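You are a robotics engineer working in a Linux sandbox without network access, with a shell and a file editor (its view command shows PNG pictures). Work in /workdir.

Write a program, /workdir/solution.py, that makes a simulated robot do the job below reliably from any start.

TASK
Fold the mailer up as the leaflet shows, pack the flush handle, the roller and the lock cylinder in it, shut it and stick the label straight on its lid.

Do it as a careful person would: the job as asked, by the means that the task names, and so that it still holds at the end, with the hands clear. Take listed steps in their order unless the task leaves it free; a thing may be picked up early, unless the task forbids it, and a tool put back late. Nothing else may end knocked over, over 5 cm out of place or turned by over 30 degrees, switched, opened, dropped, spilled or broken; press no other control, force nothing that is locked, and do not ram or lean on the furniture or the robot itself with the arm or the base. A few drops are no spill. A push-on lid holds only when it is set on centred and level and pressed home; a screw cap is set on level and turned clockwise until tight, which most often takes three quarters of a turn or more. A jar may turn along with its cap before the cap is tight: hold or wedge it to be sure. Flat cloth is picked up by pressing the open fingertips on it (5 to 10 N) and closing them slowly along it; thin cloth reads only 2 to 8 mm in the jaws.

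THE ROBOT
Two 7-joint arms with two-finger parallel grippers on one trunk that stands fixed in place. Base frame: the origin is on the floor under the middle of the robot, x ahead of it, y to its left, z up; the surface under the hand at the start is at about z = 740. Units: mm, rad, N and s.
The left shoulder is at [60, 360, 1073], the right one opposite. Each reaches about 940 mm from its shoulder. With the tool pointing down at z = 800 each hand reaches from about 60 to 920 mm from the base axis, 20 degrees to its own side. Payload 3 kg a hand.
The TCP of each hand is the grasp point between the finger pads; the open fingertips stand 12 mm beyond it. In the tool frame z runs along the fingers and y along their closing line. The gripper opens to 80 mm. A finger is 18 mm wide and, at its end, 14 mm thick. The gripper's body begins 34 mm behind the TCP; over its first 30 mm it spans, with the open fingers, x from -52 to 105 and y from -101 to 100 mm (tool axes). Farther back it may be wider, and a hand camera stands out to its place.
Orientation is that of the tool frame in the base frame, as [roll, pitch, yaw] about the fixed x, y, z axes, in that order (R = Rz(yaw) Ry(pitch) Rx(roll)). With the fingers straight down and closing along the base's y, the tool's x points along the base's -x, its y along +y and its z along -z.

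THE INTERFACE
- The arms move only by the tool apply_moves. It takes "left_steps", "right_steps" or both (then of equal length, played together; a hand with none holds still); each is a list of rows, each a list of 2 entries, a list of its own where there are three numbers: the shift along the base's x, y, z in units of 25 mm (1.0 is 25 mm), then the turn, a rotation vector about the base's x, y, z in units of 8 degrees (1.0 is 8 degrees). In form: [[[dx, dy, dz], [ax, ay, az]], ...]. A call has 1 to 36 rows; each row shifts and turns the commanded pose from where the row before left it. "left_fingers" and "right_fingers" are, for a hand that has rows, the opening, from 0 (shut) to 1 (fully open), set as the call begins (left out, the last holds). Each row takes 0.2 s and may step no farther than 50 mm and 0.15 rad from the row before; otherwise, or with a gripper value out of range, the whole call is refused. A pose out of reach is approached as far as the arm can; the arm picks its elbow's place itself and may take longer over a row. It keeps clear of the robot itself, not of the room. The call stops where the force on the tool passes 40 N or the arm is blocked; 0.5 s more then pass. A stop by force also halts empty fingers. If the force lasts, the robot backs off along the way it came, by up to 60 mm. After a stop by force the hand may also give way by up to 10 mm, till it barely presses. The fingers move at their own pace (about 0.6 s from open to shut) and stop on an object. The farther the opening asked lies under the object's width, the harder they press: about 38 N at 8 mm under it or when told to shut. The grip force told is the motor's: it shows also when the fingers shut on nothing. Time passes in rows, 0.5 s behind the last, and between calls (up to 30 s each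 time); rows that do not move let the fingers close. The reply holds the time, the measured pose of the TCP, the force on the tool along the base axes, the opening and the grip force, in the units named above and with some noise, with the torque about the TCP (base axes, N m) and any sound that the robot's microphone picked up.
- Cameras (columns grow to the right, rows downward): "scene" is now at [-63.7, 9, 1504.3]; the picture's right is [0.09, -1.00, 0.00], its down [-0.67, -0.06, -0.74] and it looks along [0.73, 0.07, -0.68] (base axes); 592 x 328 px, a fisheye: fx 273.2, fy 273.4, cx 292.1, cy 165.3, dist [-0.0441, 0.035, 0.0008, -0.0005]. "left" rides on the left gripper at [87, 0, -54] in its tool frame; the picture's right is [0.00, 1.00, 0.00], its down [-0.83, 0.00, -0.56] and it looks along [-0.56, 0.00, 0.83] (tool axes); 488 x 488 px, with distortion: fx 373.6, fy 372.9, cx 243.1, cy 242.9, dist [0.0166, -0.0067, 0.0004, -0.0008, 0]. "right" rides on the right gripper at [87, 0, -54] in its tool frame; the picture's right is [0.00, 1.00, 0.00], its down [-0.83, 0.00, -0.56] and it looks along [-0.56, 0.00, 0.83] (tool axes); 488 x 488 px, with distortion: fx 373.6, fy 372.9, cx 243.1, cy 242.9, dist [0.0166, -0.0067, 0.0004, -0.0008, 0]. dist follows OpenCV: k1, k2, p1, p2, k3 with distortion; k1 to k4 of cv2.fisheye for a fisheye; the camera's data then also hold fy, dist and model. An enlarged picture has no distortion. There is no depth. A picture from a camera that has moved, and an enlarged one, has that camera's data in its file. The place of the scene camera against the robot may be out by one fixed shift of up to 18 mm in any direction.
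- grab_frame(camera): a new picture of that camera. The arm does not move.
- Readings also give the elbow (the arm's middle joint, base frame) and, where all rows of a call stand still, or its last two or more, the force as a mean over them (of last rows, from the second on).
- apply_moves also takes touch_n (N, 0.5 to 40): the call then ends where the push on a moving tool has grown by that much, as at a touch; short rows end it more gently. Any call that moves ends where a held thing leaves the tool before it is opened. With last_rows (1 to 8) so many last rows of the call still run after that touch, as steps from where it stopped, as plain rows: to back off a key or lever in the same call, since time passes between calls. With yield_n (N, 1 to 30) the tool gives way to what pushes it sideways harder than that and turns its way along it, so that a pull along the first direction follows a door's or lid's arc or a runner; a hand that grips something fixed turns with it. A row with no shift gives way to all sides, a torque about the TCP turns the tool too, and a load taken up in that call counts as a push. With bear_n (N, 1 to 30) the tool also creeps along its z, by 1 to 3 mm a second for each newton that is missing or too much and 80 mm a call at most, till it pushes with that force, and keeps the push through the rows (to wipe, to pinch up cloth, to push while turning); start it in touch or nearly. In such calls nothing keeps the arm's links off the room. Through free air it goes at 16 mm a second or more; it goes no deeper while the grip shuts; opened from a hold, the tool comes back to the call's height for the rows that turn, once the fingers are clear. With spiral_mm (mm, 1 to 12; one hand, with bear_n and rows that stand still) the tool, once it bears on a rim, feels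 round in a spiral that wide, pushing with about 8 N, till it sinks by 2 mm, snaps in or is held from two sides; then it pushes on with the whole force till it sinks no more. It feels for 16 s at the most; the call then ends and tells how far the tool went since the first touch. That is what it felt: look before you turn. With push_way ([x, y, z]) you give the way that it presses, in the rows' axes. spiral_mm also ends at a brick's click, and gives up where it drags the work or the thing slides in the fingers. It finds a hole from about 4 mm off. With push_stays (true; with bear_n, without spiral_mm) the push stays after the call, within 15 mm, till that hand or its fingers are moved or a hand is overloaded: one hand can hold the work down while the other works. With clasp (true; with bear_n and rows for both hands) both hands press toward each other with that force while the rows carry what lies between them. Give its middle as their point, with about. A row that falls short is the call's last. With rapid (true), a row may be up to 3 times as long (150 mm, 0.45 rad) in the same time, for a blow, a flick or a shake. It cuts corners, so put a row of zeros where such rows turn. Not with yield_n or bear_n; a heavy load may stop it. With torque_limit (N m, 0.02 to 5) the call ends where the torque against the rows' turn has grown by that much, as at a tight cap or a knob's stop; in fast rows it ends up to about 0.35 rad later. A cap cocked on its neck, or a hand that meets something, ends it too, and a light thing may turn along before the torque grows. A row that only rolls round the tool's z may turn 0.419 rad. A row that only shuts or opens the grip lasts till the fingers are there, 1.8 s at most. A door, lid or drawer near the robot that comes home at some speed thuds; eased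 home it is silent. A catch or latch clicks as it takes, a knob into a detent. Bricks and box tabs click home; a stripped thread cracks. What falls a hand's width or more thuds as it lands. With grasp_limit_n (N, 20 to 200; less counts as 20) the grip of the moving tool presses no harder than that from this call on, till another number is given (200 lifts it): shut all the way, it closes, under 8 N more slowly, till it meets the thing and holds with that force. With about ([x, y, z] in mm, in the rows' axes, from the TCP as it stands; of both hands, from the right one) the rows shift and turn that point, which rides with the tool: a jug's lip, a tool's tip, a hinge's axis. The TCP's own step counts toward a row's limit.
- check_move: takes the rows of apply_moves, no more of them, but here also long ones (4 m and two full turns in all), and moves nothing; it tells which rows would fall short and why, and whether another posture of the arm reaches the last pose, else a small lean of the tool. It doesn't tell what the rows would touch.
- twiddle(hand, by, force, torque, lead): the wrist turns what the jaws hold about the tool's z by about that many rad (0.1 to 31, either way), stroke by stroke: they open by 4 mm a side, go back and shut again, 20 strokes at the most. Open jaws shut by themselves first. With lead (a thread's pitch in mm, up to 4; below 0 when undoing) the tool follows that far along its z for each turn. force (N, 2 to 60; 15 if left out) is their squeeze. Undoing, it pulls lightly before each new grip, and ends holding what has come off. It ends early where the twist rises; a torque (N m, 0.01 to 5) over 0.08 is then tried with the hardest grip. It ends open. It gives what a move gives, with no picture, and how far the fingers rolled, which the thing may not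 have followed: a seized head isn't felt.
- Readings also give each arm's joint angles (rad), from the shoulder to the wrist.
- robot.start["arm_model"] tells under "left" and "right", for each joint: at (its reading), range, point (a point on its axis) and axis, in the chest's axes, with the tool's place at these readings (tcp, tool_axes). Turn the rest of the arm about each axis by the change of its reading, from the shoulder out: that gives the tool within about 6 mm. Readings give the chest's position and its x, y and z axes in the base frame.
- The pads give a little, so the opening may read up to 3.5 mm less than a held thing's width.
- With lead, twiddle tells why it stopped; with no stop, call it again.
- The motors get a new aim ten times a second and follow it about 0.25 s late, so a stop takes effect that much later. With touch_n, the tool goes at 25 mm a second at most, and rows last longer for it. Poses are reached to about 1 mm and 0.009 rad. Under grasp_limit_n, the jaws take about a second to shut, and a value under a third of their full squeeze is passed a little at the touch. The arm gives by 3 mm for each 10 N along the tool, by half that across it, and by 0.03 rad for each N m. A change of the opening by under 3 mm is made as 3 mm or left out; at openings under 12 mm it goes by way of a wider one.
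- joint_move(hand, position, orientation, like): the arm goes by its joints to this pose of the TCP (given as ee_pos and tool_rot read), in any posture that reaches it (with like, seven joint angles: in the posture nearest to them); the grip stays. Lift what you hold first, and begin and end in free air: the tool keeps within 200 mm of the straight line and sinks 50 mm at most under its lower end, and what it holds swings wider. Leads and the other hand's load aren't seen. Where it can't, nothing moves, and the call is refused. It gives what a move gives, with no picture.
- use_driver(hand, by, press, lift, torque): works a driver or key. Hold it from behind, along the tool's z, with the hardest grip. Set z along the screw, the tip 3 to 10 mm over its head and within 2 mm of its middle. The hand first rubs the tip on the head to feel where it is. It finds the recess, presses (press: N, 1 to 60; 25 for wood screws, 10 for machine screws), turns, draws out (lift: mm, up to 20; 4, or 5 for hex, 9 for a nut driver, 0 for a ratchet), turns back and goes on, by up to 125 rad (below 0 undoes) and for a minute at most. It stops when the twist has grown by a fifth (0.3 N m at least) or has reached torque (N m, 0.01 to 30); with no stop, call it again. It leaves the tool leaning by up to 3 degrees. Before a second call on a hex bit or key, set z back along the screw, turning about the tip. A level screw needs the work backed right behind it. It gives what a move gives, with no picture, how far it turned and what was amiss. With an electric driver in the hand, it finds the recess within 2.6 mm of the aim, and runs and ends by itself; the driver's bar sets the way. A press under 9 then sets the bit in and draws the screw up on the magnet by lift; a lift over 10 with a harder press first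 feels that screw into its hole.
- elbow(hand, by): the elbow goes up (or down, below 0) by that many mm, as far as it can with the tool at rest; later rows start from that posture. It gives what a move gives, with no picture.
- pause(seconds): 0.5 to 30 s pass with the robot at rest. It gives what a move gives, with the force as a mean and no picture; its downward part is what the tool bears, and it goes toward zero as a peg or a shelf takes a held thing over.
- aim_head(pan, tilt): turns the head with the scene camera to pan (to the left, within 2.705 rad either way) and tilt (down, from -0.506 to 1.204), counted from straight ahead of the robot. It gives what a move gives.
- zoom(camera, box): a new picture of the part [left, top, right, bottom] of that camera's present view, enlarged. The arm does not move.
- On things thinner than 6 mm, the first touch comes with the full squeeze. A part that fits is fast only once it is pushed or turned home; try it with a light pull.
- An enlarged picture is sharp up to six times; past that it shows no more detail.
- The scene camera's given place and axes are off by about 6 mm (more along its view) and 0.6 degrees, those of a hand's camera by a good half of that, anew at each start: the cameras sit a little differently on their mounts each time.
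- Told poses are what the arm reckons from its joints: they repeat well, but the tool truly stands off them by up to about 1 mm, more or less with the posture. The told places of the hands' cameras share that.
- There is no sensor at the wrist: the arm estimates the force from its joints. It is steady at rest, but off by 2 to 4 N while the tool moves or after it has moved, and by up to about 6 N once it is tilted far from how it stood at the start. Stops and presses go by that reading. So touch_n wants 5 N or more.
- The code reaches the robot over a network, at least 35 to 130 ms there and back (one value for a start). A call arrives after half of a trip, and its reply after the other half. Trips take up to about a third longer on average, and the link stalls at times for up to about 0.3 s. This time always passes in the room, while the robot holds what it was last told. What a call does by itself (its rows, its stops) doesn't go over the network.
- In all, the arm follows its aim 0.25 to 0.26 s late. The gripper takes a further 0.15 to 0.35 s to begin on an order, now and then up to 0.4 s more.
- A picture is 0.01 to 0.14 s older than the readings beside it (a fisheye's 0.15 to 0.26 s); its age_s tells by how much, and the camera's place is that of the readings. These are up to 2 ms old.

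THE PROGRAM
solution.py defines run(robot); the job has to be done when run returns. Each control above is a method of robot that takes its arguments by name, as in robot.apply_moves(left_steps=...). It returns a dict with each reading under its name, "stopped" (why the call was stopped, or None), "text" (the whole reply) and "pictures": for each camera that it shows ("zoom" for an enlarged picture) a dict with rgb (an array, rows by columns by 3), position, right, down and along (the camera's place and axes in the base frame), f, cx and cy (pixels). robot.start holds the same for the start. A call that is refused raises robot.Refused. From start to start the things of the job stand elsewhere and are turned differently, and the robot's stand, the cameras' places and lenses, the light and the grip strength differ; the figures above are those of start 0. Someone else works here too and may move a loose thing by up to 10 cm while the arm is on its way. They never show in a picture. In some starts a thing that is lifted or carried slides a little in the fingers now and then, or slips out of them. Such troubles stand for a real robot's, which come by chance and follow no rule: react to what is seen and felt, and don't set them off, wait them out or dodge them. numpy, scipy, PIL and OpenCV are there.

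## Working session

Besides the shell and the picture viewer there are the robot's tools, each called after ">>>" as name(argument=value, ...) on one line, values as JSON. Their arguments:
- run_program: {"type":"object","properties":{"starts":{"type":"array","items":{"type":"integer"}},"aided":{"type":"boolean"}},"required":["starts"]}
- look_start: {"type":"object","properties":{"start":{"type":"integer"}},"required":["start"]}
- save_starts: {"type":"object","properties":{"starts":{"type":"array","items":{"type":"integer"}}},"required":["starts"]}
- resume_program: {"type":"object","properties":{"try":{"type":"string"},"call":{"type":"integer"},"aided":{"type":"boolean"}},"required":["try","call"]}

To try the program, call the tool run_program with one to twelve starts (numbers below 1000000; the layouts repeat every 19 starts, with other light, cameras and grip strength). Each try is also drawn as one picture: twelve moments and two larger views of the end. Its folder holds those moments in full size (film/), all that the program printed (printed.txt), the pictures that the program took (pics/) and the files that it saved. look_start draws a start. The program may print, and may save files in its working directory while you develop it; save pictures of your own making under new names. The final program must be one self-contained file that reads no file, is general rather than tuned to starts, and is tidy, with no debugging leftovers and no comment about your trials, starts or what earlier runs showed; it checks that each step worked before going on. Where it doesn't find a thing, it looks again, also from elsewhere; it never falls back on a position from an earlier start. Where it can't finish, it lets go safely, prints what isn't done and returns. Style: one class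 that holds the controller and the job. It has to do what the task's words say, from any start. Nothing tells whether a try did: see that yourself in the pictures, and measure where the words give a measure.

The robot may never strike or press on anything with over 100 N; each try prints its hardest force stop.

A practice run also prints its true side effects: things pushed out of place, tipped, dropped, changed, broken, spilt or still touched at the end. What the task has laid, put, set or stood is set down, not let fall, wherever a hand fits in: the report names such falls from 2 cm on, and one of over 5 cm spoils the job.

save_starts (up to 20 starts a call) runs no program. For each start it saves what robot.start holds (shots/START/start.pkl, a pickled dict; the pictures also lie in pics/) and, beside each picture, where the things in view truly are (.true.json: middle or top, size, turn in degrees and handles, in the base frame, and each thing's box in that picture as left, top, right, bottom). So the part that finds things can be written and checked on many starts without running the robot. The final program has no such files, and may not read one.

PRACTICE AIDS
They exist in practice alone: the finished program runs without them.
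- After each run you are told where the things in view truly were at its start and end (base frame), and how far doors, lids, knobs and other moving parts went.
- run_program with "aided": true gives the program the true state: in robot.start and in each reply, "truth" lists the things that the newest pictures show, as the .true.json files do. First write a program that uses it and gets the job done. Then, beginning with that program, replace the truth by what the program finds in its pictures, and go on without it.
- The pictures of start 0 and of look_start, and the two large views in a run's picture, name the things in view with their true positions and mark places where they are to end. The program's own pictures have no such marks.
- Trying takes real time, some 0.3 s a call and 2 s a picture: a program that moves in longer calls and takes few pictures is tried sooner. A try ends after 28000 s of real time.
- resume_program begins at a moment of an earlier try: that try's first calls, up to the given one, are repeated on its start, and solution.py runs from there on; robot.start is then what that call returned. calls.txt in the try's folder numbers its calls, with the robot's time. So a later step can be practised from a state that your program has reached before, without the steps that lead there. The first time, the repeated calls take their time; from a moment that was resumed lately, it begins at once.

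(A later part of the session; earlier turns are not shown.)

View /workdir/v/m0.png

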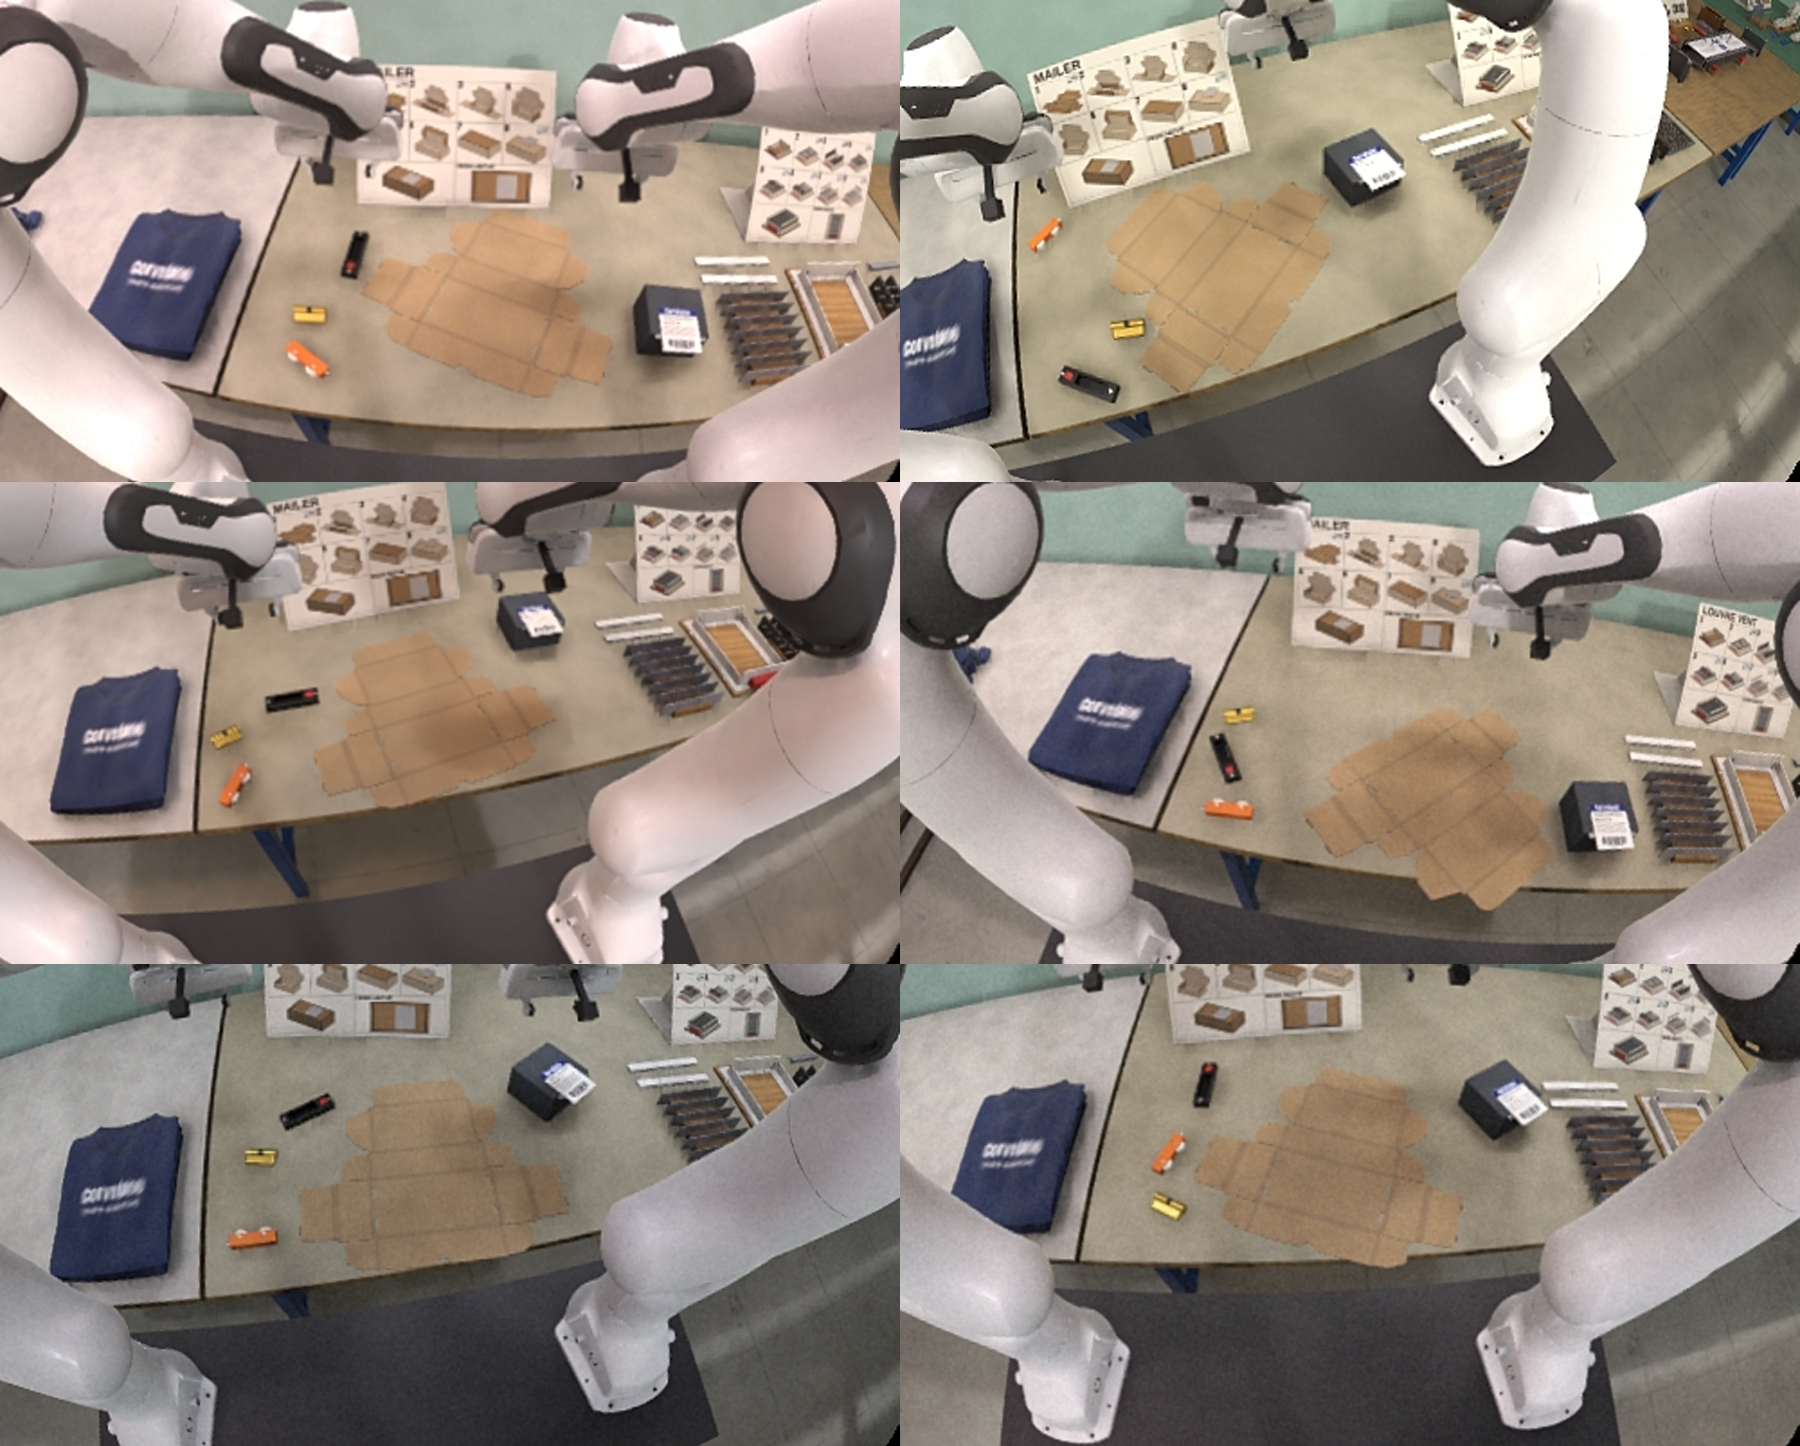

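View /workdir/v/m1.png

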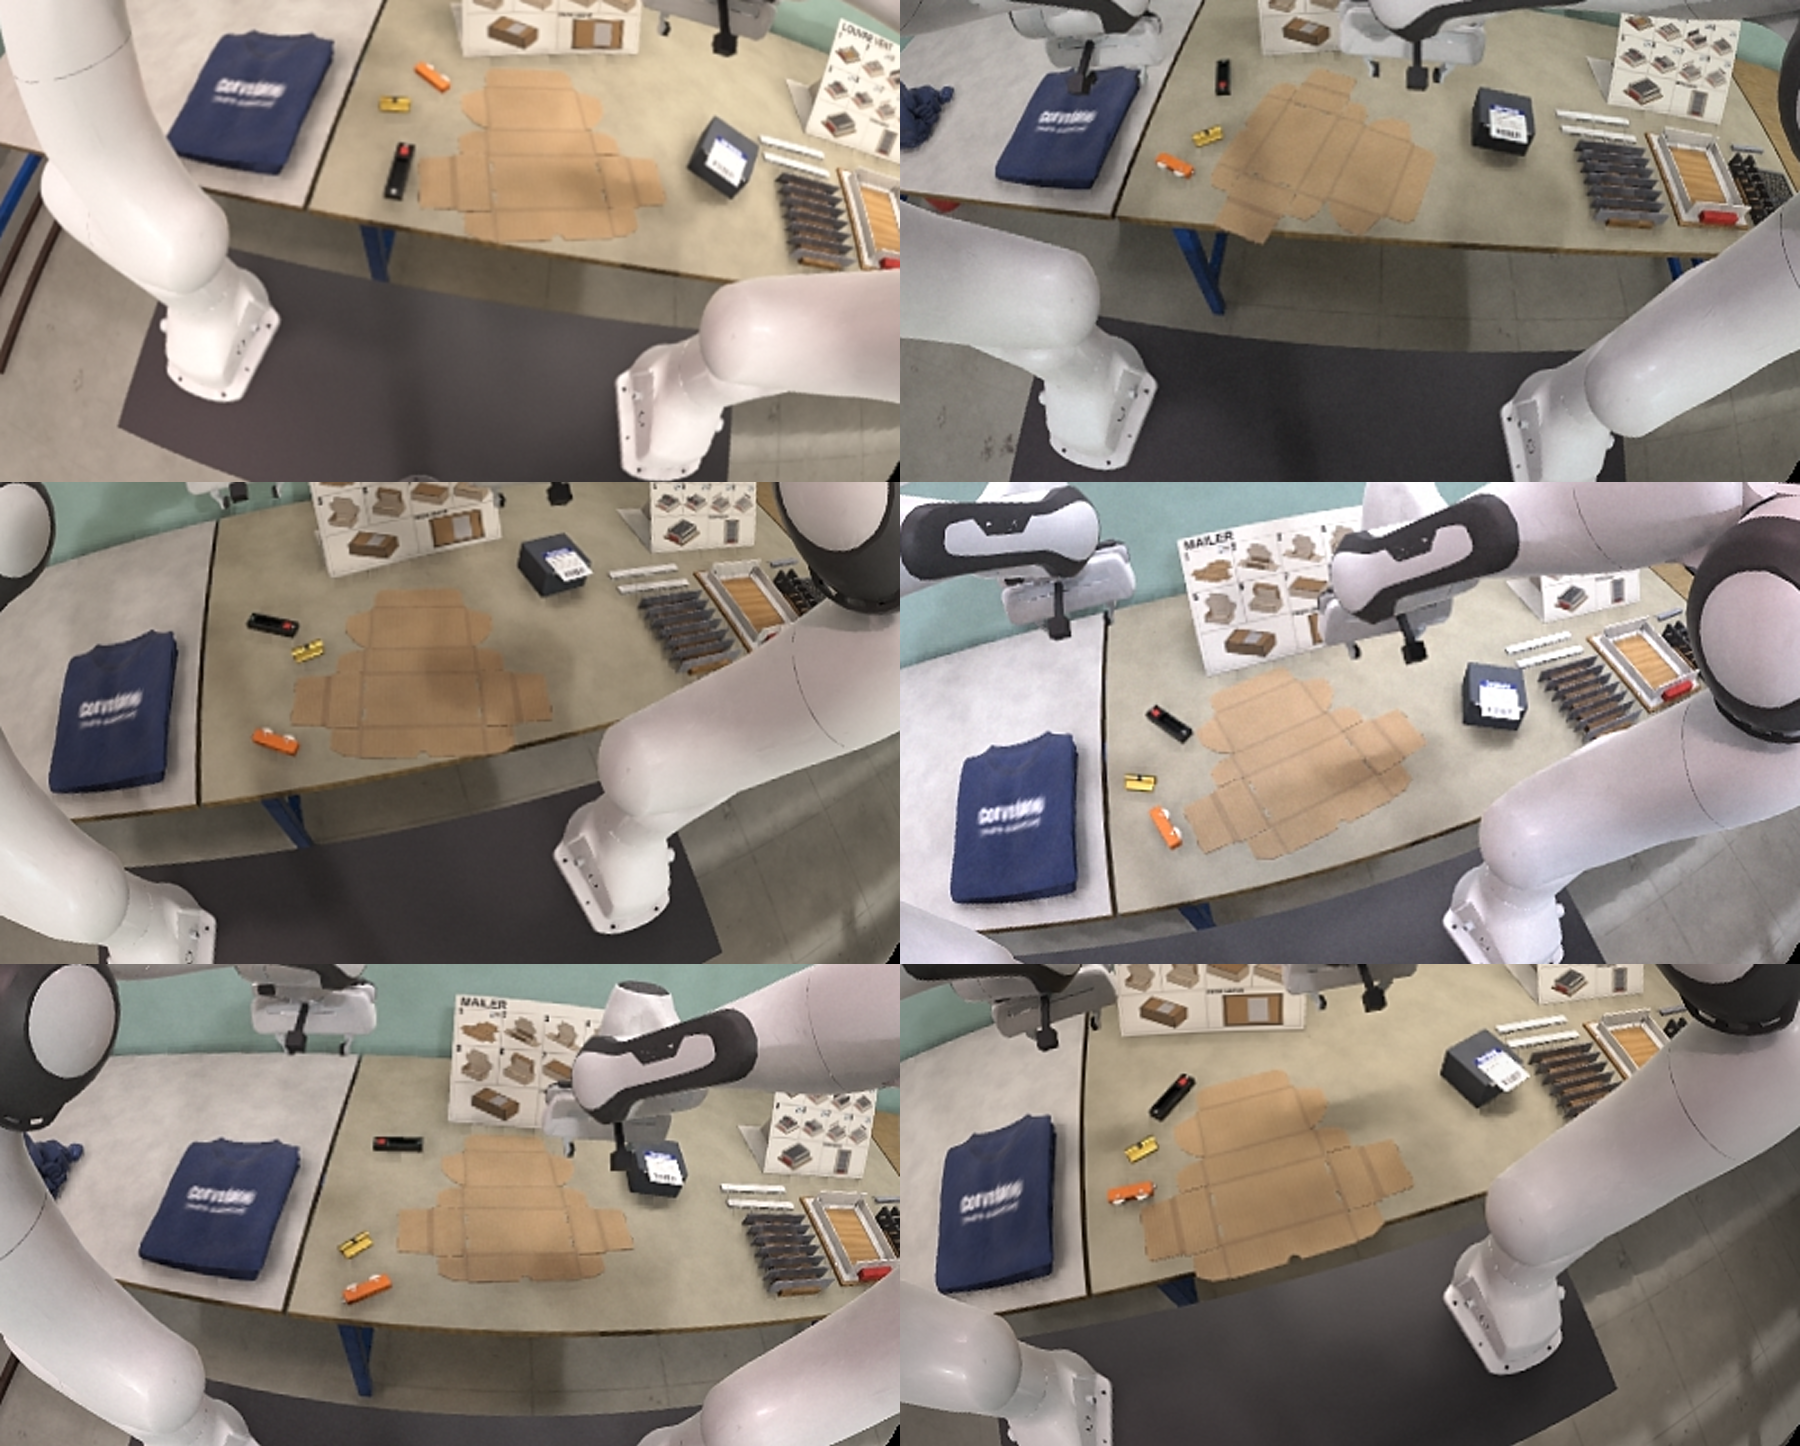

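View /workdir/v/m2.png

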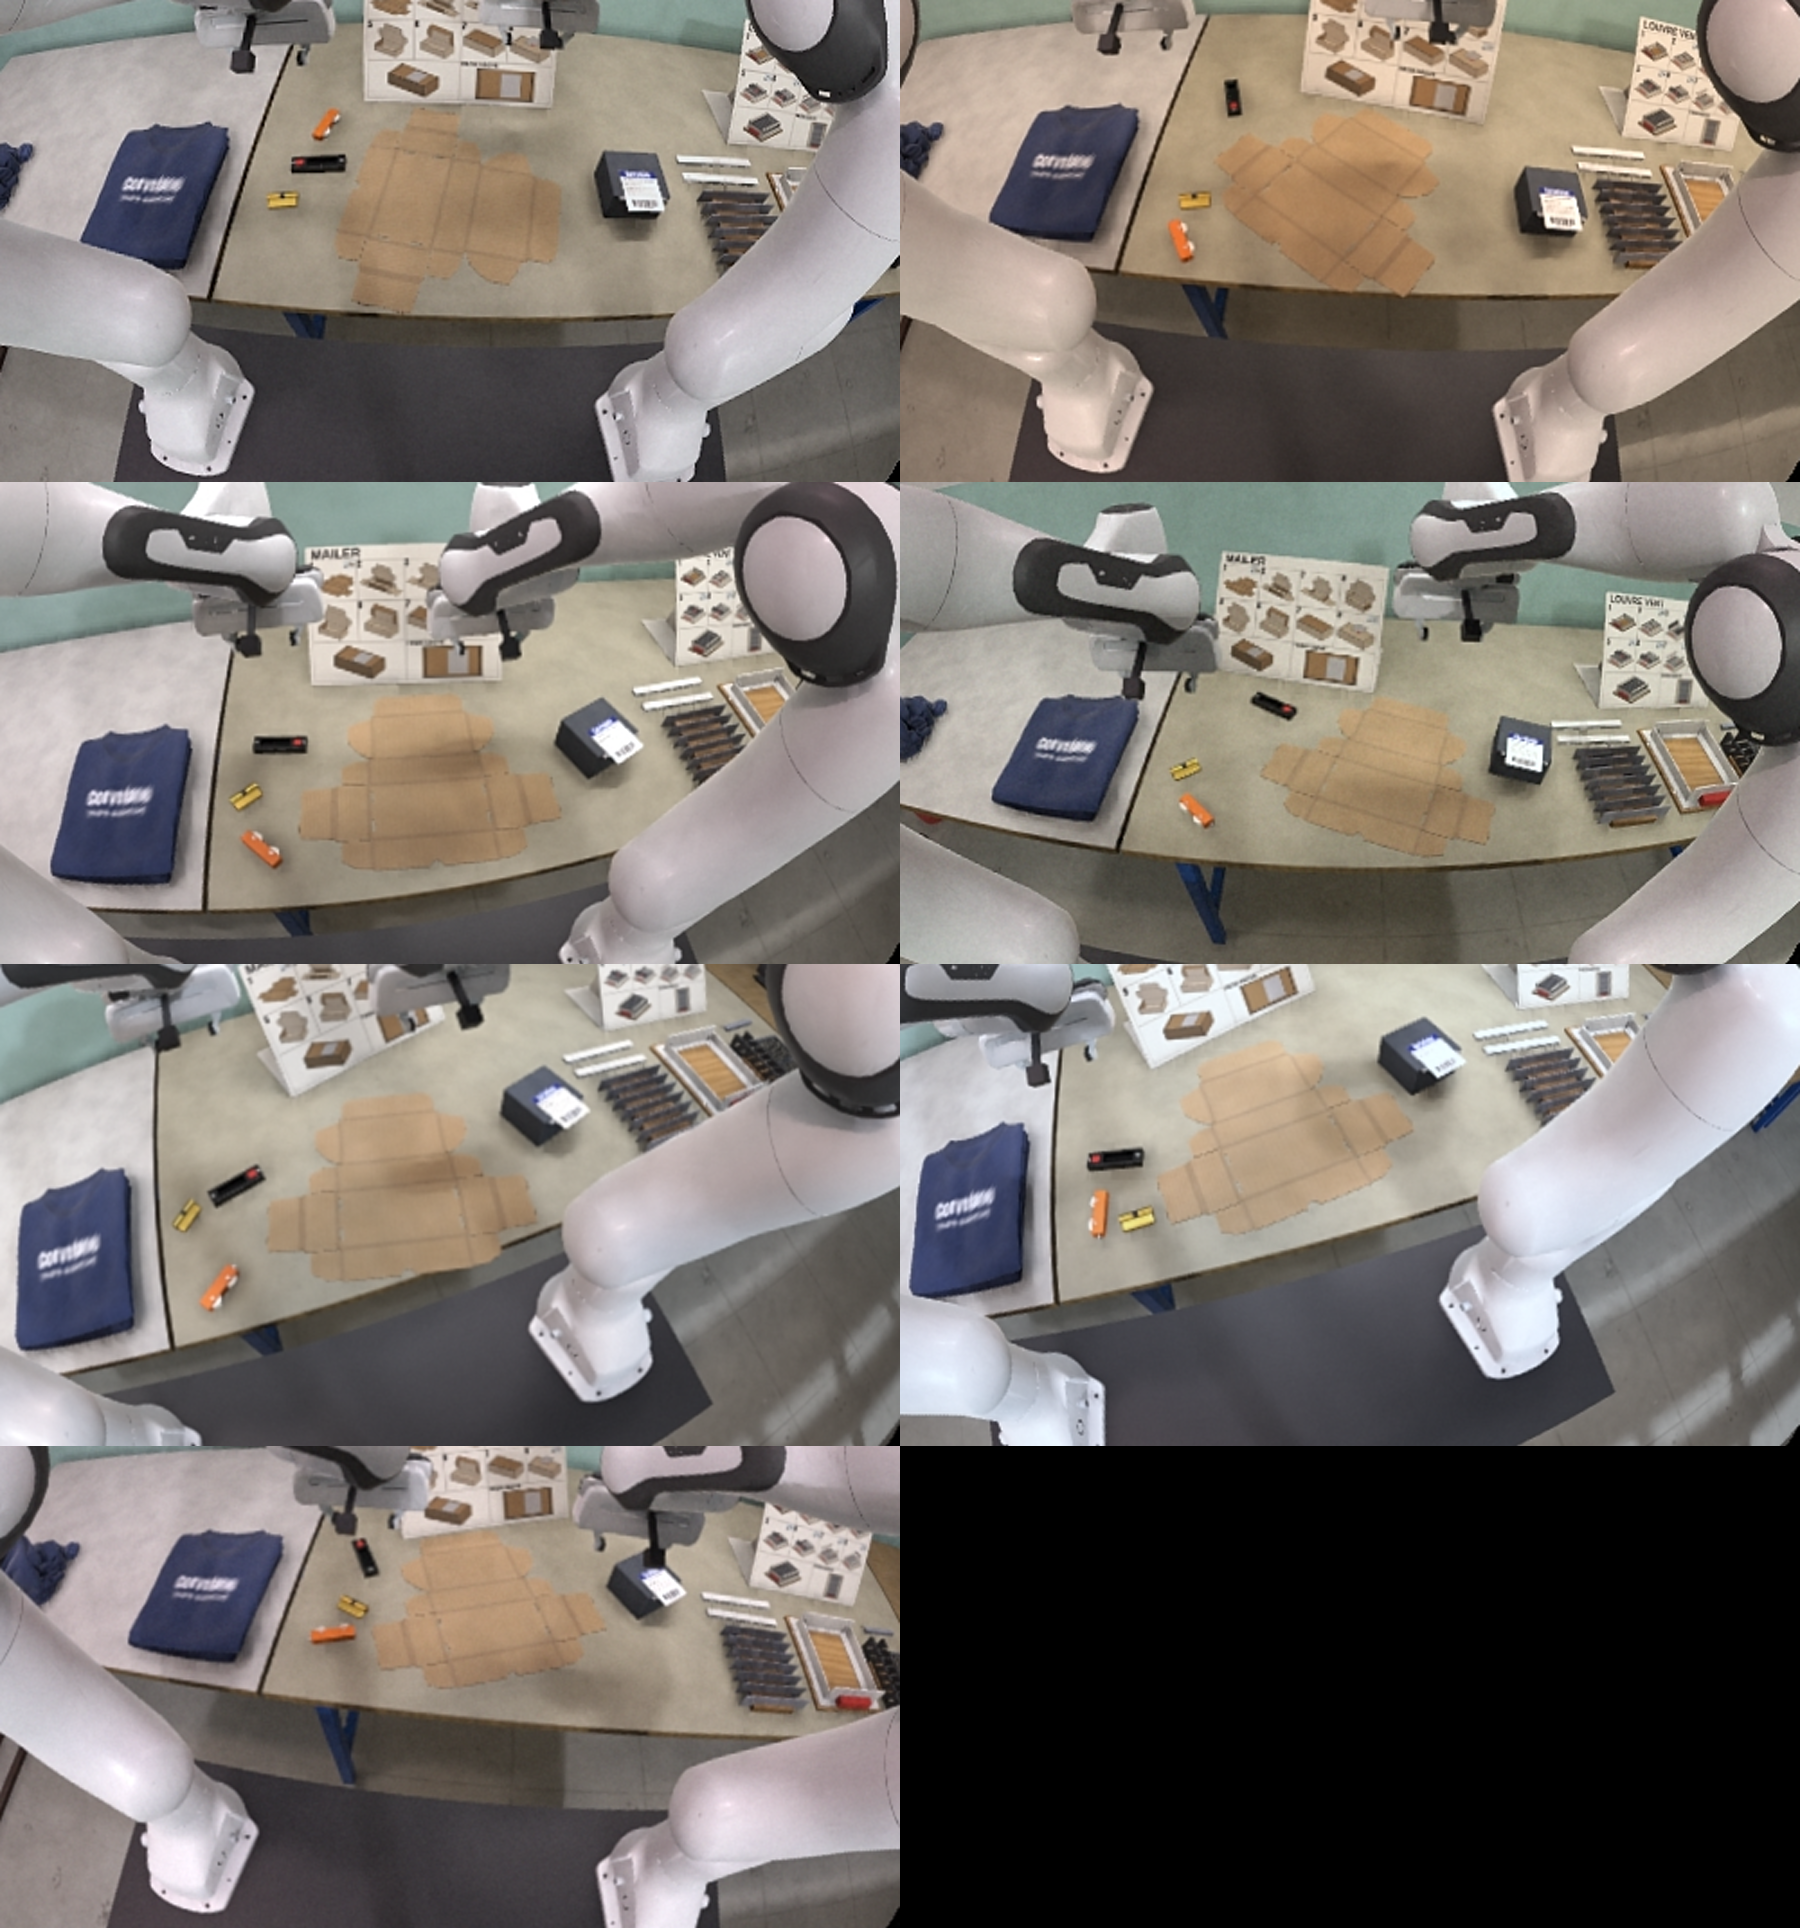

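```bash
cd /workdir; python3 -c "
import json,pickle
for i in range(19):
    T={}
    for c in ['scene','left','right']:
        for t in json.load(open(f'shots/{i}/pics/000_{c}.true.json'))['things']: T[t['name']]=t
    d=pickle.load(open(f'shots/{i}/start.pkl','rb'))
    print(i, d['left_ee_pos'], d['right_ee_pos'], d['chest position'], d['head pan, tilt'])
    for n,t in T.items():
        if 'size' in t: print('    ',n,t.get('centre',t.get('top')),t['size'],t['yaw'],t.get('tilt'))
"
```

```text
0 [538.9, 186.5, 979.6] [515.2, -236.4, 1000.9] [0.0, 0.2, 1073.0] [0.089, 0.744]
     mailer [426.0, -71.0, 741.0] [216.0, 113.0, 3.0] -112.0 0
     flush handle [552.0, 188.0, 748.0] [110.0, 32.0, 17.0] 176.0 0
     mailer inside [429.0, -72.0, 743.0] [172.0, 86.0] -112.0 None
     roller [304.0, 232.0, 748.0] [90.0, 31.0, 17.0] -121.0 0
     lock cylinder [402.0, 248.0, 747.0] [60.0, 32.0, 17.0] -85.0 8
     label [359.0, -407.0, 815.0] [76.0, 90.0, 0.0] -96.0 0
1 [485.8, 234.8, 1006.3] [649.7, -252.2, 992.8] [-0.0, -0.1, 1073.1] [-0.398, 0.846]
     mailer [396.0, -66.0, 741.0] [216.0, 113.0, 3.0] -52.0 0
     flush handle [277.0, 243.0, 748.0] [110.0, 32.0, 17.0] 56.0 0
     mailer inside [399.0, -64.0, 743.0] [172.0, 86.0] -52.0 None
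     roller [629.0, 297.0, 748.0] [90.0, 31.0, 17.0] -55.0 0
     lock cylinder [359.0, 152.0, 747.0] [60.0, 32.0, 17.0] -101.0 8
     label [480.0, -371.0, 815.0] [76.0, 90.0, 0.0] -82.0 0
     label feeder [518.0, -366.0, 777.0] [120.0, 118.0, 75.0] -82.0 0
2 [563.6, 123.2, 996.5] [516.0, -333.9, 1025.1] [0.1, -0.1, 1072.9] [-0.192, 0.801]
     mailer [442.0, -182.0, 741.0] [216.0, 113.0, 3.0] -80.0 0
     flush handle [578.0, 88.0, 748.0] [110.0, 32.0, 17.0] -88.0 0
     mailer inside [445.0, -181.0, 743.0] [172.0, 86.0] -80.0 None
     roller [395.0, 200.0, 748.0] [90.0, 31.0, 17.0] -30.0 0
     lock cylinder [509.0, 224.0, 747.0] [60.0, 32.0, 17.0] -69.0 8
     label [644.0, -455.0, 815.0] [76.0, 90.0, 0.0] -88.0 0
     label feeder [682.0, -454.0, 777.0] [120.0, 118.0, 75.0] -88.0 0
3 [592.5, 265.5, 1084.2] [575.3, -191.9, 1001.5] [-0.0, -0.0, 1073.1] [0.178, 0.756]
     mailer [476.0, -72.0, 741.0] [216.0, 113.0, 3.0] 133.0 0
     flush handle [442.0, 304.0, 748.0] [110.0, 32.0, 17.0] -145.0 0
     mailer inside [473.0, -75.0, 743.0] [172.0, 86.0] 133.0 None
     roller [335.0, 265.0, 748.0] [90.0, 31.0, 17.0] 96.0 0
     lock cylinder [551.0, 308.0, 747.0] [60.0, 32.0, 17.0] -66.0 8
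     label [354.0, -407.0, 815.0] [76.0, 90.0, 0.0] -86.0 0
     label feeder [392.0, -404.0, 777.0] [120.0, 118.0, 75.0] -86.0 0
4 [608.6, 214.0, 1019.6] [511.8, -366.4, 992.3] [0.1, -0.2, 1072.9] [-0.188, 0.962]
     mailer [330.0, -131.0, 741.0] [216.0, 113.0, 3.0] -94.0 0
     flush handle [569.0, 74.0, 748.0] [110.0, 32.0, 17.0] -69.0 0
     mailer inside [334.0, -132.0, 743.0] [172.0, 86.0] -94.0 None
     roller [312.0, 189.0, 748.0] [90.0, 31.0, 17.0] 89.0 0
     lock cylinder [478.0, 169.0, 747.0] [60.0, 32.0, 17.0] -104.0 8
     label [499.0, -428.0, 815.0] [76.0, 90.0, 0.0] -59.0 0
     label feeder [532.0, -409.0, 777.0] [120.0, 118.0, 75.0] -59.0 0
5 [596.2, 289.7, 1021.2] [562.4, -236.7, 1027.2] [-0.0, 0.1, 1073.0] [-0.038, 0.97]
     mailer [345.0, -52.0, 741.0] [216.0, 113.0, 3.0] -109.0 0
     flush handle [593.0, 179.0, 748.0] [110.0, 32.0, 17.0] -5.0 0
     mailer inside [349.0, -54.0, 743.0] [172.0, 86.0] -109.0 None
     roller [427.0, 229.0, 748.0] [90.0, 31.0, 17.0] -27.0 0
     lock cylinder [317.0, 222.0, 747.0] [60.0, 32.0, 17.0] -117.0 8
     label [473.0, -422.0, 815.0] [76.0, 90.0, 0.0] -61.0 0
     label feeder [506.0, -404.0, 777.0] [120.0, 118.0, 75.0] -61.0 0
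     leaflet [832.0, 63.0, 873.0] [420.0, 193.0, 265.0] -87.0 0
6 [655.7, 198.2, 985.9] [484.5, -275.2, 1066.4] [-0.1, -0.0, 1072.8] [0.187, 1.033]
     mailer [402.0, -124.0, 741.0] [216.0, 113.0, 3.0] -78.0 0
     flush handle [366.0, 139.0, 748.0] [110.0, 32.0, 17.0] -1.0 0
     mailer inside [406.0, -124.0, 743.0] [172.0, 86.0] -78.0 None
     roller [604.0, 125.0, 748.0] [90.0, 31.0, 17.0] 54.0 0
     lock cylinder [514.0, 182.0, 747.0] [60.0, 32.0, 17.0] -84.0 8
     label [478.0, -473.0, 815.0] [76.0, 90.0, 0.0] -118.0 0
     label feeder [512.0, -491.0, 777.0] [120.0, 118.0, 75.0] -118.0 0
7 [463.2, 375.6, 1002.0] [478.8, -77.2, 1021.8] [0.1, -0.1, 1073.1] [0.082, 0.953]
     mailer [569.0, 109.0, 741.0] [216.0, 113.0, 3.0] 162.0 0
     flush handle [752.0, 292.0, 748.0] [110.0, 32.0, 17.0] -169.0 0
     mailer inside [568.0, 105.0, 743.0] [172.0, 86.0] 162.0 None
     roller [483.0, 333.0, 748.0] [90.0, 31.0, 17.0] -113.0 0
     lock cylinder [568.0, 284.0, 747.0] [60.0, 32.0, 17.0] -60.0 8
     label [602.0, -318.0, 815.0] [76.0, 90.0, 0.0] -97.0 0
8 [679.7, 108.4, 1032.4] [515.7, -326.8, 1061.3] [-0.0, 0.0, 1073.1] [-0.225, 0.941]
     mailer [393.0, -132.0, 741.0] [216.0, 113.0, 3.0] -101.0 0
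     flush handle [630.0, 128.0, 748.0] [110.0, 32.0, 17.0] -118.0 0
     mailer inside [397.0, -133.0, 743.0] [172.0, 86.0] -101.0 None
     roller [360.0, 135.0, 748.0] [90.0, 31.0, 17.0] 61.0 0
     lock cylinder [544.0, 58.0, 747.0] [60.0, 32.0, 17.0] -77.0 8
     label [609.0, -498.0, 815.0] [76.0, 90.0, 0.0] -80.0 0
     label feeder [646.0, -491.0, 777.0] [120.0, 118.0, 75.0] -80.0 0
9 [542.4, 163.8, 1068.8] [432.6, -283.2, 994.3] [0.0, -0.0, 1072.8] [-0.3, 0.796]
     mailer [395.0, -151.0, 741.0] [216.0, 113.0, 3.0] -77.0 0
     flush handle [588.0, 89.0, 748.0] [110.0, 32.0, 17.0] 38.0 0
     mailer inside [399.0, -150.0, 743.0] [172.0, 86.0] -77.0 None
     roller [361.0, 120.0, 748.0] [90.0, 31.0, 17.0] 20.0 0
     lock cylinder [462.0, 160.0, 747.0] [60.0, 32.0, 17.0] -110.0 8
     label [399.0, -534.0, 815.0] [76.0, 90.0, 0.0] -117.0 0
     label feeder [433.0, -551.0, 777.0] [120.0, 118.0, 75.0] -117.0 0
10 [619.6, 248.8, 1072.1] [507.7, -214.0, 981.9] [-0.0, -0.1, 1072.9] [0.091, 0.77]
     mailer [531.0, -124.0, 741.0] [216.0, 113.0, 3.0] -86.0 0
     flush handle [750.0, 133.0, 748.0] [110.0, 32.0, 17.0] 94.0 0
     mailer inside [535.0, -124.0, 743.0] [172.0, 86.0] -86.0 None
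     roller [375.0, 151.0, 748.0] [90.0, 31.0, 17.0] 123.0 0
     lock cylinder [467.0, 181.0, 747.0] [60.0, 32.0, 17.0] -46.0 8
     label [656.0, -441.0, 815.0] [76.0, 90.0, 0.0] -95.0 0
11 [545.8, 204.1, 1002.2] [484.6, -238.5, 986.9] [0.0, -0.1, 1073.0] [-0.281, 1.002]
     mailer [307.0, -61.0, 741.0] [216.0, 113.0, 3.0] -88.0 0
     flush handle [575.0, 85.0, 748.0] [110.0, 32.0, 17.0] -46.0 0
     mailer inside [311.0, -61.0, 743.0] [172.0, 86.0] -88.0 None
     roller [379.0, 183.0, 748.0] [90.0, 31.0, 17.0] -93.0 0
     lock cylinder [470.0, 156.0, 747.0] [60.0, 32.0, 17.0] -72.0 8
     label [414.0, -530.0, 815.0] [76.0, 90.0, 0.0] -71.0 0
12 [464.6, 241.1, 1059.0] [602.8, -166.6, 1000.8] [0.2, 0.1, 1073.1] [0.042, 0.93]
     mailer [455.0, 38.0, 741.0] [216.0, 113.0, 3.0] 170.0 0
     flush handle [520.0, 229.0, 748.0] [110.0, 32.0, 17.0] 95.0 0
     mailer inside [454.0, 34.0, 743.0] [172.0, 86.0] 170.0 None
     roller [632.0, 228.0, 748.0] [90.0, 31.0, 17.0] -18.0 0
     lock cylinder [430.0, 285.0, 747.0] [60.0, 32.0, 17.0] -82.0 8
     label [429.0, -385.0, 815.0] [76.0, 90.0, 0.0] -90.0 0
     leaflet [805.0, -50.0, 873.0] [420.0, 193.0, 265.0] -90.0 0
13 [524.0, 330.2, 1042.9] [558.3, -129.1, 1050.7] [0.1, 0.0, 1073.1] [0.068, 0.923]
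     mailer [434.0, 32.0, 741.0] [216.0, 113.0, 3.0] -126.0 0
     flush handle [716.0, 241.0, 748.0] [110.0, 32.0, 17.0] -165.0 0
     mailer inside [437.0, 30.0, 743.0] [172.0, 86.0] -126.0 None
     roller [340.0, 270.0, 748.0] [90.0, 31.0, 17.0] 30.0 0
     lock cylinder [427.0, 263.0, 747.0] [60.0, 32.0, 17.0] -80.0 8
     label [405.0, -416.0, 815.0] [76.0, 90.0, 0.0] -93.0 0
     leaflet [807.0, -132.0, 873.0] [420.0, 193.0, 265.0] -99.0 0
14 [535.3, 116.3, 1025.7] [513.2, -237.4, 986.5] [0.0, 0.1, 1073.0] [-0.166, 0.745]
     mailer [374.0, -122.0, 741.0] [216.0, 113.0, 3.0] -94.0 0
     flush handle [553.0, 147.0, 748.0] [110.0, 32.0, 17.0] -97.0 0
     mailer inside [378.0, -122.0, 743.0] [172.0, 86.0] -94.0 None
     roller [328.0, 180.0, 748.0] [90.0, 31.0, 17.0] 45.0 0
     lock cylinder [436.0, 212.0, 747.0] [60.0, 32.0, 17.0] -56.0 8
     label [406.0, -482.0, 815.0] [76.0, 90.0, 0.0] -69.0 0
15 [493.3, 257.2, 1039.5] [597.6, -197.1, 1073.4] [-0.1, 0.1, 1072.9] [0.038, 0.654]
     mailer [536.0, -101.0, 741.0] [216.0, 113.0, 3.0] -111.0 0
     flush handle [775.0, 125.0, 748.0] [110.0, 32.0, 17.0] -120.0 0
     mailer inside [540.0, -102.0, 743.0] [172.0, 86.0] -111.0 None
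     roller [463.0, 246.0, 748.0] [90.0, 31.0, 17.0] -132.0 0
     lock cylinder [570.0, 289.0, 747.0] [60.0, 32.0, 17.0] -53.0 8
     label [575.0, -399.0, 815.0] [76.0, 90.0, 0.0] -109.0 0
     label feeder [611.0, -412.0, 777.0] [120.0, 118.0, 75.0] -109.0 0
16 [558.4, 106.3, 1050.5] [456.0, -265.6, 1037.4] [0.0, -0.1, 1073.0] [-0.361, 0.918]
     mailer [335.0, -154.0, 741.0] [216.0, 113.0, 3.0] -103.0 0
     flush handle [488.0, 114.0, 748.0] [110.0, 32.0, 17.0] -74.0 0
     mailer inside [339.0, -155.0, 743.0] [172.0, 86.0] -103.0 None
     roller [294.0, 173.0, 748.0] [90.0, 31.0, 17.0] -49.0 0
     lock cylinder [455.0, 220.0, 747.0] [60.0, 32.0, 17.0] -44.0 8
     label [405.0, -501.0, 815.0] [76.0, 90.0, 0.0] -73.0 0
     label feeder [441.0, -489.0, 777.0] [120.0, 118.0, 75.0] -73.0 0
17 [477.3, 200.7, 999.7] [562.8, -320.8, 1039.6] [0.1, 0.1, 1072.9] [-0.284, 0.983]
     mailer [392.0, -113.0, 741.0] [216.0, 113.0, 3.0] -82.0 0
     flush handle [463.0, 198.0, 748.0] [110.0, 32.0, 17.0] 80.0 0
     mailer inside [396.0, -113.0, 743.0] [172.0, 86.0] -82.0 None
     roller [356.0, 238.0, 748.0] [90.0, 31.0, 17.0] 171.0 0
     lock cylinder [331.0, 166.0, 747.0] [60.0, 32.0, 17.0] -86.0 8
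     label [481.0, -429.0, 815.0] [76.0, 90.0, 0.0] -72.0 0
     label feeder [517.0, -417.0, 777.0] [120.0, 118.0, 75.0] -72.0 0
18 [492.9, 151.2, 1006.0] [483.6, -262.3, 1013.5] [0.1, -0.2, 1073.0] [0.124, 0.918]
     mailer [516.0, -83.0, 741.0] [216.0, 113.0, 3.0] -71.0 0
     flush handle [670.0, 201.0, 748.0] [110.0, 32.0, 17.0] 27.0 0
     mailer inside [520.0, -82.0, 743.0] [172.0, 86.0] -71.0 None
     roller [457.0, 225.0, 748.0] [90.0, 31.0, 17.0] 106.0 0
     lock cylinder [528.0, 199.0, 747.0] [60.0, 32.0, 17.0] -114.0 8
     label [619.0, -436.0, 815.0] [76.0, 90.0, 0.0] -55.0 0
```

```bash
cd /workdir; cat > solution.py <<'EOF'
import numpy as np, cv2, pickle, json
from scipy.spatial.transform import Rotation as Rot

def run(robot):
    st = robot.start
    print([m for m in dir(robot) if not m.startswith('_')])
    print(json.dumps(st.get('truth')))
    def pose(r, h): return np.array(r[h+'_ee_pos']), Rot.from_euler('xyz', r[h+'_tool_rot'])
    def go(r, h, p, R):
        p0, R0 = pose(r, h)
        d = np.array(p)-p0; rv = (R*R0.inv()).as_rotvec()
        n = int(max(np.linalg.norm(d)/40, np.linalg.norm(rv)/0.12))+1
        rows = [[list(d/n/25), list(np.degrees(rv)/n/8)]]*n
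        return robot.apply_moves(**{h+'_steps': rows})
    down = Rot.from_euler('xyz', [np.pi, 0, np.pi])
    r = go(st, 'left', [400, 400, 1050], down)
    print(r['text']); print(r.keys(), r['pictures'].keys())
    r = go(r, 'right', [520, -50, 1000], Rot.from_euler('y', -30, degrees=True)*down)
    z = robot.zoom(camera='right', box=[0, 0, 488, 488])
    print(z['text'], {k: v for k, v in z['pictures']['zoom'].items() if k != 'rgb'}, z['pictures']['zoom']['rgb'].shape)
    for b in ([0,100,244,344],[244,100,488,344],[122,0,366,244]):
        robot.zoom(camera='right', box=b)
    r = go(r, 'right', [400, -400, 1050], down)
    for b in ([260,70,380,180],[265,80,325,140],[315,80,375,140],[260,160,420,320]):
        robot.zoom(camera='scene', box=b)
    r = go(r, 'right', [420, 30, 1150], Rot.from_euler('y', 34, degrees=True)*down)
    print(json.dumps(r.get('truth')))
EOF
```

```text
(no output)
```

>>> run_program(starts=[12], aided=true)

```text
start 12: the program ran to its end; ended at 9 s after 12 calls; force stops 0; side effects: none; picture: runs/002_start12/film.png
truly, at the start (base frame, mm): mailer middle [455.0, 38.0, 741.0], turned 170.0 degrees; flush handle middle [520.0, 229.0, 748.0], turned 95.0 degrees; mailer inside top [454.0, 34.0, 743.0], turned 170.0 degrees; roller middle [632.0, 228.0, 748.0], turned -18.0 degrees; lock cylinder middle [430.0, 285.0, 747.0], turned -82.0 degrees; label middle [429.0, -385.0, 815.0], turned -90.0 degrees; mailer left lid wing middle [542.0, -151.0, 741.0], turned to 0.0 degrees (shut 90.0, open 0.0); mailer left back ear middle [568.0, -68.0, 741.0], turned to 0.0 degrees (shut 90.0, open 0.0); leaflet middle [805.0, -50.0, 873.0], turned -90.0 degrees; mailer left wall top middle [623.0, 9.0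, 741.0], turned to 0.0 degrees (shut 90.0, open 0.0); mailer left inner wall middle [655.0, 3.0, 741.0], turned to 0.0 degrees (shut 90.0, open 0.0); mailer lid middle [426.0, -130.0, 741.0], turned to -0.0 degrees (shut 90.0, open 0.0); mailer left outer wall middle [591.0, 14.0, 741.0], turned to -0.0 degrees (shut 90.0, open 0.0); mailer tuck flap middle [412.0, -210.0, 741.0], turned to -0.0 degrees (shut 90.0, open 0.0); mailer back wall middle [440.0, -47.0, 741.0], turned to -0.0 degrees (shut 90.0, open 0.0); mailer front wall middle [470.0, 123.0, 741.0], turned to 0.0 degrees (shut 90.0, open 0.0)
truly, at the end (base frame, mm): mailer middle [455.0, 38.0, 741.0], turned 170.0 degrees; flush handle middle [520.0, 229.0, 748.0], turned 95.0 degrees; mailer inside top [454.0, 34.0, 743.0], turned 170.0 degrees; roller middle [632.0, 228.0, 748.0], turned -18.0 degrees; lock cylinder middle [430.0, 285.0, 747.0], turned -82.0 degrees; label middle [429.0, -385.0, 815.0], turned -90.0 degrees; folded blue work t-shirt middle [458.0, 580.0, 769.0], turned -89.0 degrees; folded blue work t-shirt middle [453.0, 582.0, 749.0], turned -91.0 degrees; mailer right front ear middle [342.0, 144.0, 741.0], turned to -0.0 degrees (shut 90.0, open 0.0); mailer back wall middle [440.0, -47.0, 741.0], turned to -0.0 degrees (shut 90.0, open 0.0); mailer front wall middle [470.0, 123.0, 741.0], turned to 0.0 degrees (shut 90.0, open 0.0); mailer right outer wall middle [319.0, 62.0, 741.0], turned to -0.0 degrees (shut 90.0, open 0.0); mailer right back ear middle [313.0, -23.0, 741.0], turned to 0.0 degrees (shut 90.0, open 0.0); mailer right wall top middle [287.0, 67.0, 741.0], turned to 0.0 degrees (shut 90.0, open 0.0); mailer lid middle [426.0, -130.0, 741.0], turned to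 -0.0 degrees (shut 90.0, open 0.0); mailer right inner wall middle [255.0, 73.0, 741.0], turned to 0.0 degrees (shut 90.0, open 0.0)
truly, parts that move: mailer left lid wing turns from 90 (shut) to 0 (open) degrees: 0 at the start, 0 to 0 on the way, 0 at the end; mailer left back ear turns from 90 (shut) to 0 (open) degrees: 0 at the start, 0 to 0 on the way, 0 at the end; mailer left wall top turns from 90 (shut) to 0 (open) degrees: 0 at the start, 0 to 0 on the way, 0 at the end; mailer left inner wall turns from 90 (shut) to 0 (open) degrees: 0 at the start, 0 to 0 on the way, 0 at the end; mailer lid turns from 90 (shut) to 0 (open) degrees: -0 at the start, -0 to -0 on the way, -0 at the end; mailer left outer wall turns from 90 (shut) to 0 (open) degrees: -0 at the start, -0 to -0 on the way, -0 at the end; mailer tuck flap turns from 90 (shut) to 0 (open) degrees: -0 at the start, -0 to -0 on the way, -0 at the end; mailer back wall turns from 90 (shut) to 0 (open) degrees: -0 at the start, -0 to -0 on the way, -0 at the end
ndle", "centre": [520.0, 229.0, 748.0], "size": [110.0, 32.0, 17.0], "yaw": 95.0, "tilt": 0, "foot_top_z": [740.0, 757.0]}, {"name": "mailer inside", "top": [454.0, 34.0, 743.0], "size": [172.0, 86.0], "yaw": 170.0}, {"name": "roller", "centre": [632.0, 228.0, 748.0], "size": [90.0, 31.0, 17.0], "yaw": -18.0, "tilt": 0, "foot_top_z": [740.0, 757.0]}, {"name": "lock cylinder", "centre": [430.0, 285.0, 747.0], "size": [60.0, 32.0, 17.0], "yaw": -82.0, "tilt": 8, "foot_top_z": [737.0, 758.0]}, {"name": "label", "centre": [429.0, -385.0, 815.0], "size": [76.0, 90.0, 0.0], "yaw": -90.0, "tilt": 0, "foot_top_z": [814.0, 816.0]}, {"name": "folded blue work t-shirt", "centre": [458.0, 580.0, 769.0], "size": [286.0, 372.0, 20.0], "yaw": -89.0, "tilt":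 0, "foot_top_z": [756.0, 781.0]}, {"name": "folded blue work t-shirt", "centre": [453.0, 582.0, 749.0], "size": [286.0, 372.0, 20.0], "yaw": -91.0, "tilt": 0, "foot_top_z": [736.0, 762.0]}, {"name": "mailer right front ear", "centre": [342.0, 144.0, 741.0], "handles": [[322.0, 143.0, 741.0]], "moves": "turns", "axis": [0.17, 0.99, 0.0], "pivot": [367.0, 141.0, 741.0], "now": -0.0, "shut_open": [90.0, 0.0]}, {"name": "mailer back wall", "centre": [440.0, -47.0, 741.0], "moves": "turns", "axis": [-0.99, 0.17, 0.0], "pivot": [445.0, -18.0, 741.0], "now": -0.0, "shut_open": [90.0, 0.0]}, {"name": "mailer front wall", "centre": [470.0, 123.0, 741.0], "moves": "turns", "axis": [0.99, -0.17, 0.0], "pivot": [465.0, 94.0, 741.0], "now": 0.0, "shut_open": [90.0, 0.0]}, {"name": "mailer right outer wall", "centre": [319.0, 62.0, 741.0], "moves": "turns", "axis": [0.17, 0.99, 0.0], "pivot": [348.0, 57.0, 741.0], "now": -0.0, "shut_open": [90.0, 0.0]}, {"name": "mailer right back ear", "centre": [313.0, -23.0, 741.0], "handles": [[294.0, -16.0, 741.0]], "moves": "turns", "axis": [0.17, 0.99, 0.0], "pivot": [337.0, -29.0, 741.0], "now": 0.0, "shut_open": [90.0, 0.0]}, {"name": "mailer right wall top", "centre": [287.0, 67.0, 741.0], "moves": "turns", "axis": [0.17, 0.99, 0.0], "pivot": [290.0, 67.0, 741.0], "now": 0.0, "shut_open": [90.0, 0.0]}, {"name": "mailer lid", "centre": [426.0, -130.0, 741.0], "moves": "turns", "axis": [-0.99, 0.17, 0.0], "pivot": [435.0, -76.0, 741.0], "now": -0.0, "shut_open": [90.0, 0.0]}, {"name": "mailer right inner wall", "centre": [255.0, 73.0, 741.0], "handles": [[234.0, 77.0, 741.0]], "moves": "turns", "axis": [0.17, 0.99, 0.0], "pivot": [283.0, 68.0, 741.0], "now": 0.0, "shut_open": [90.0, 0.0]}]
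```

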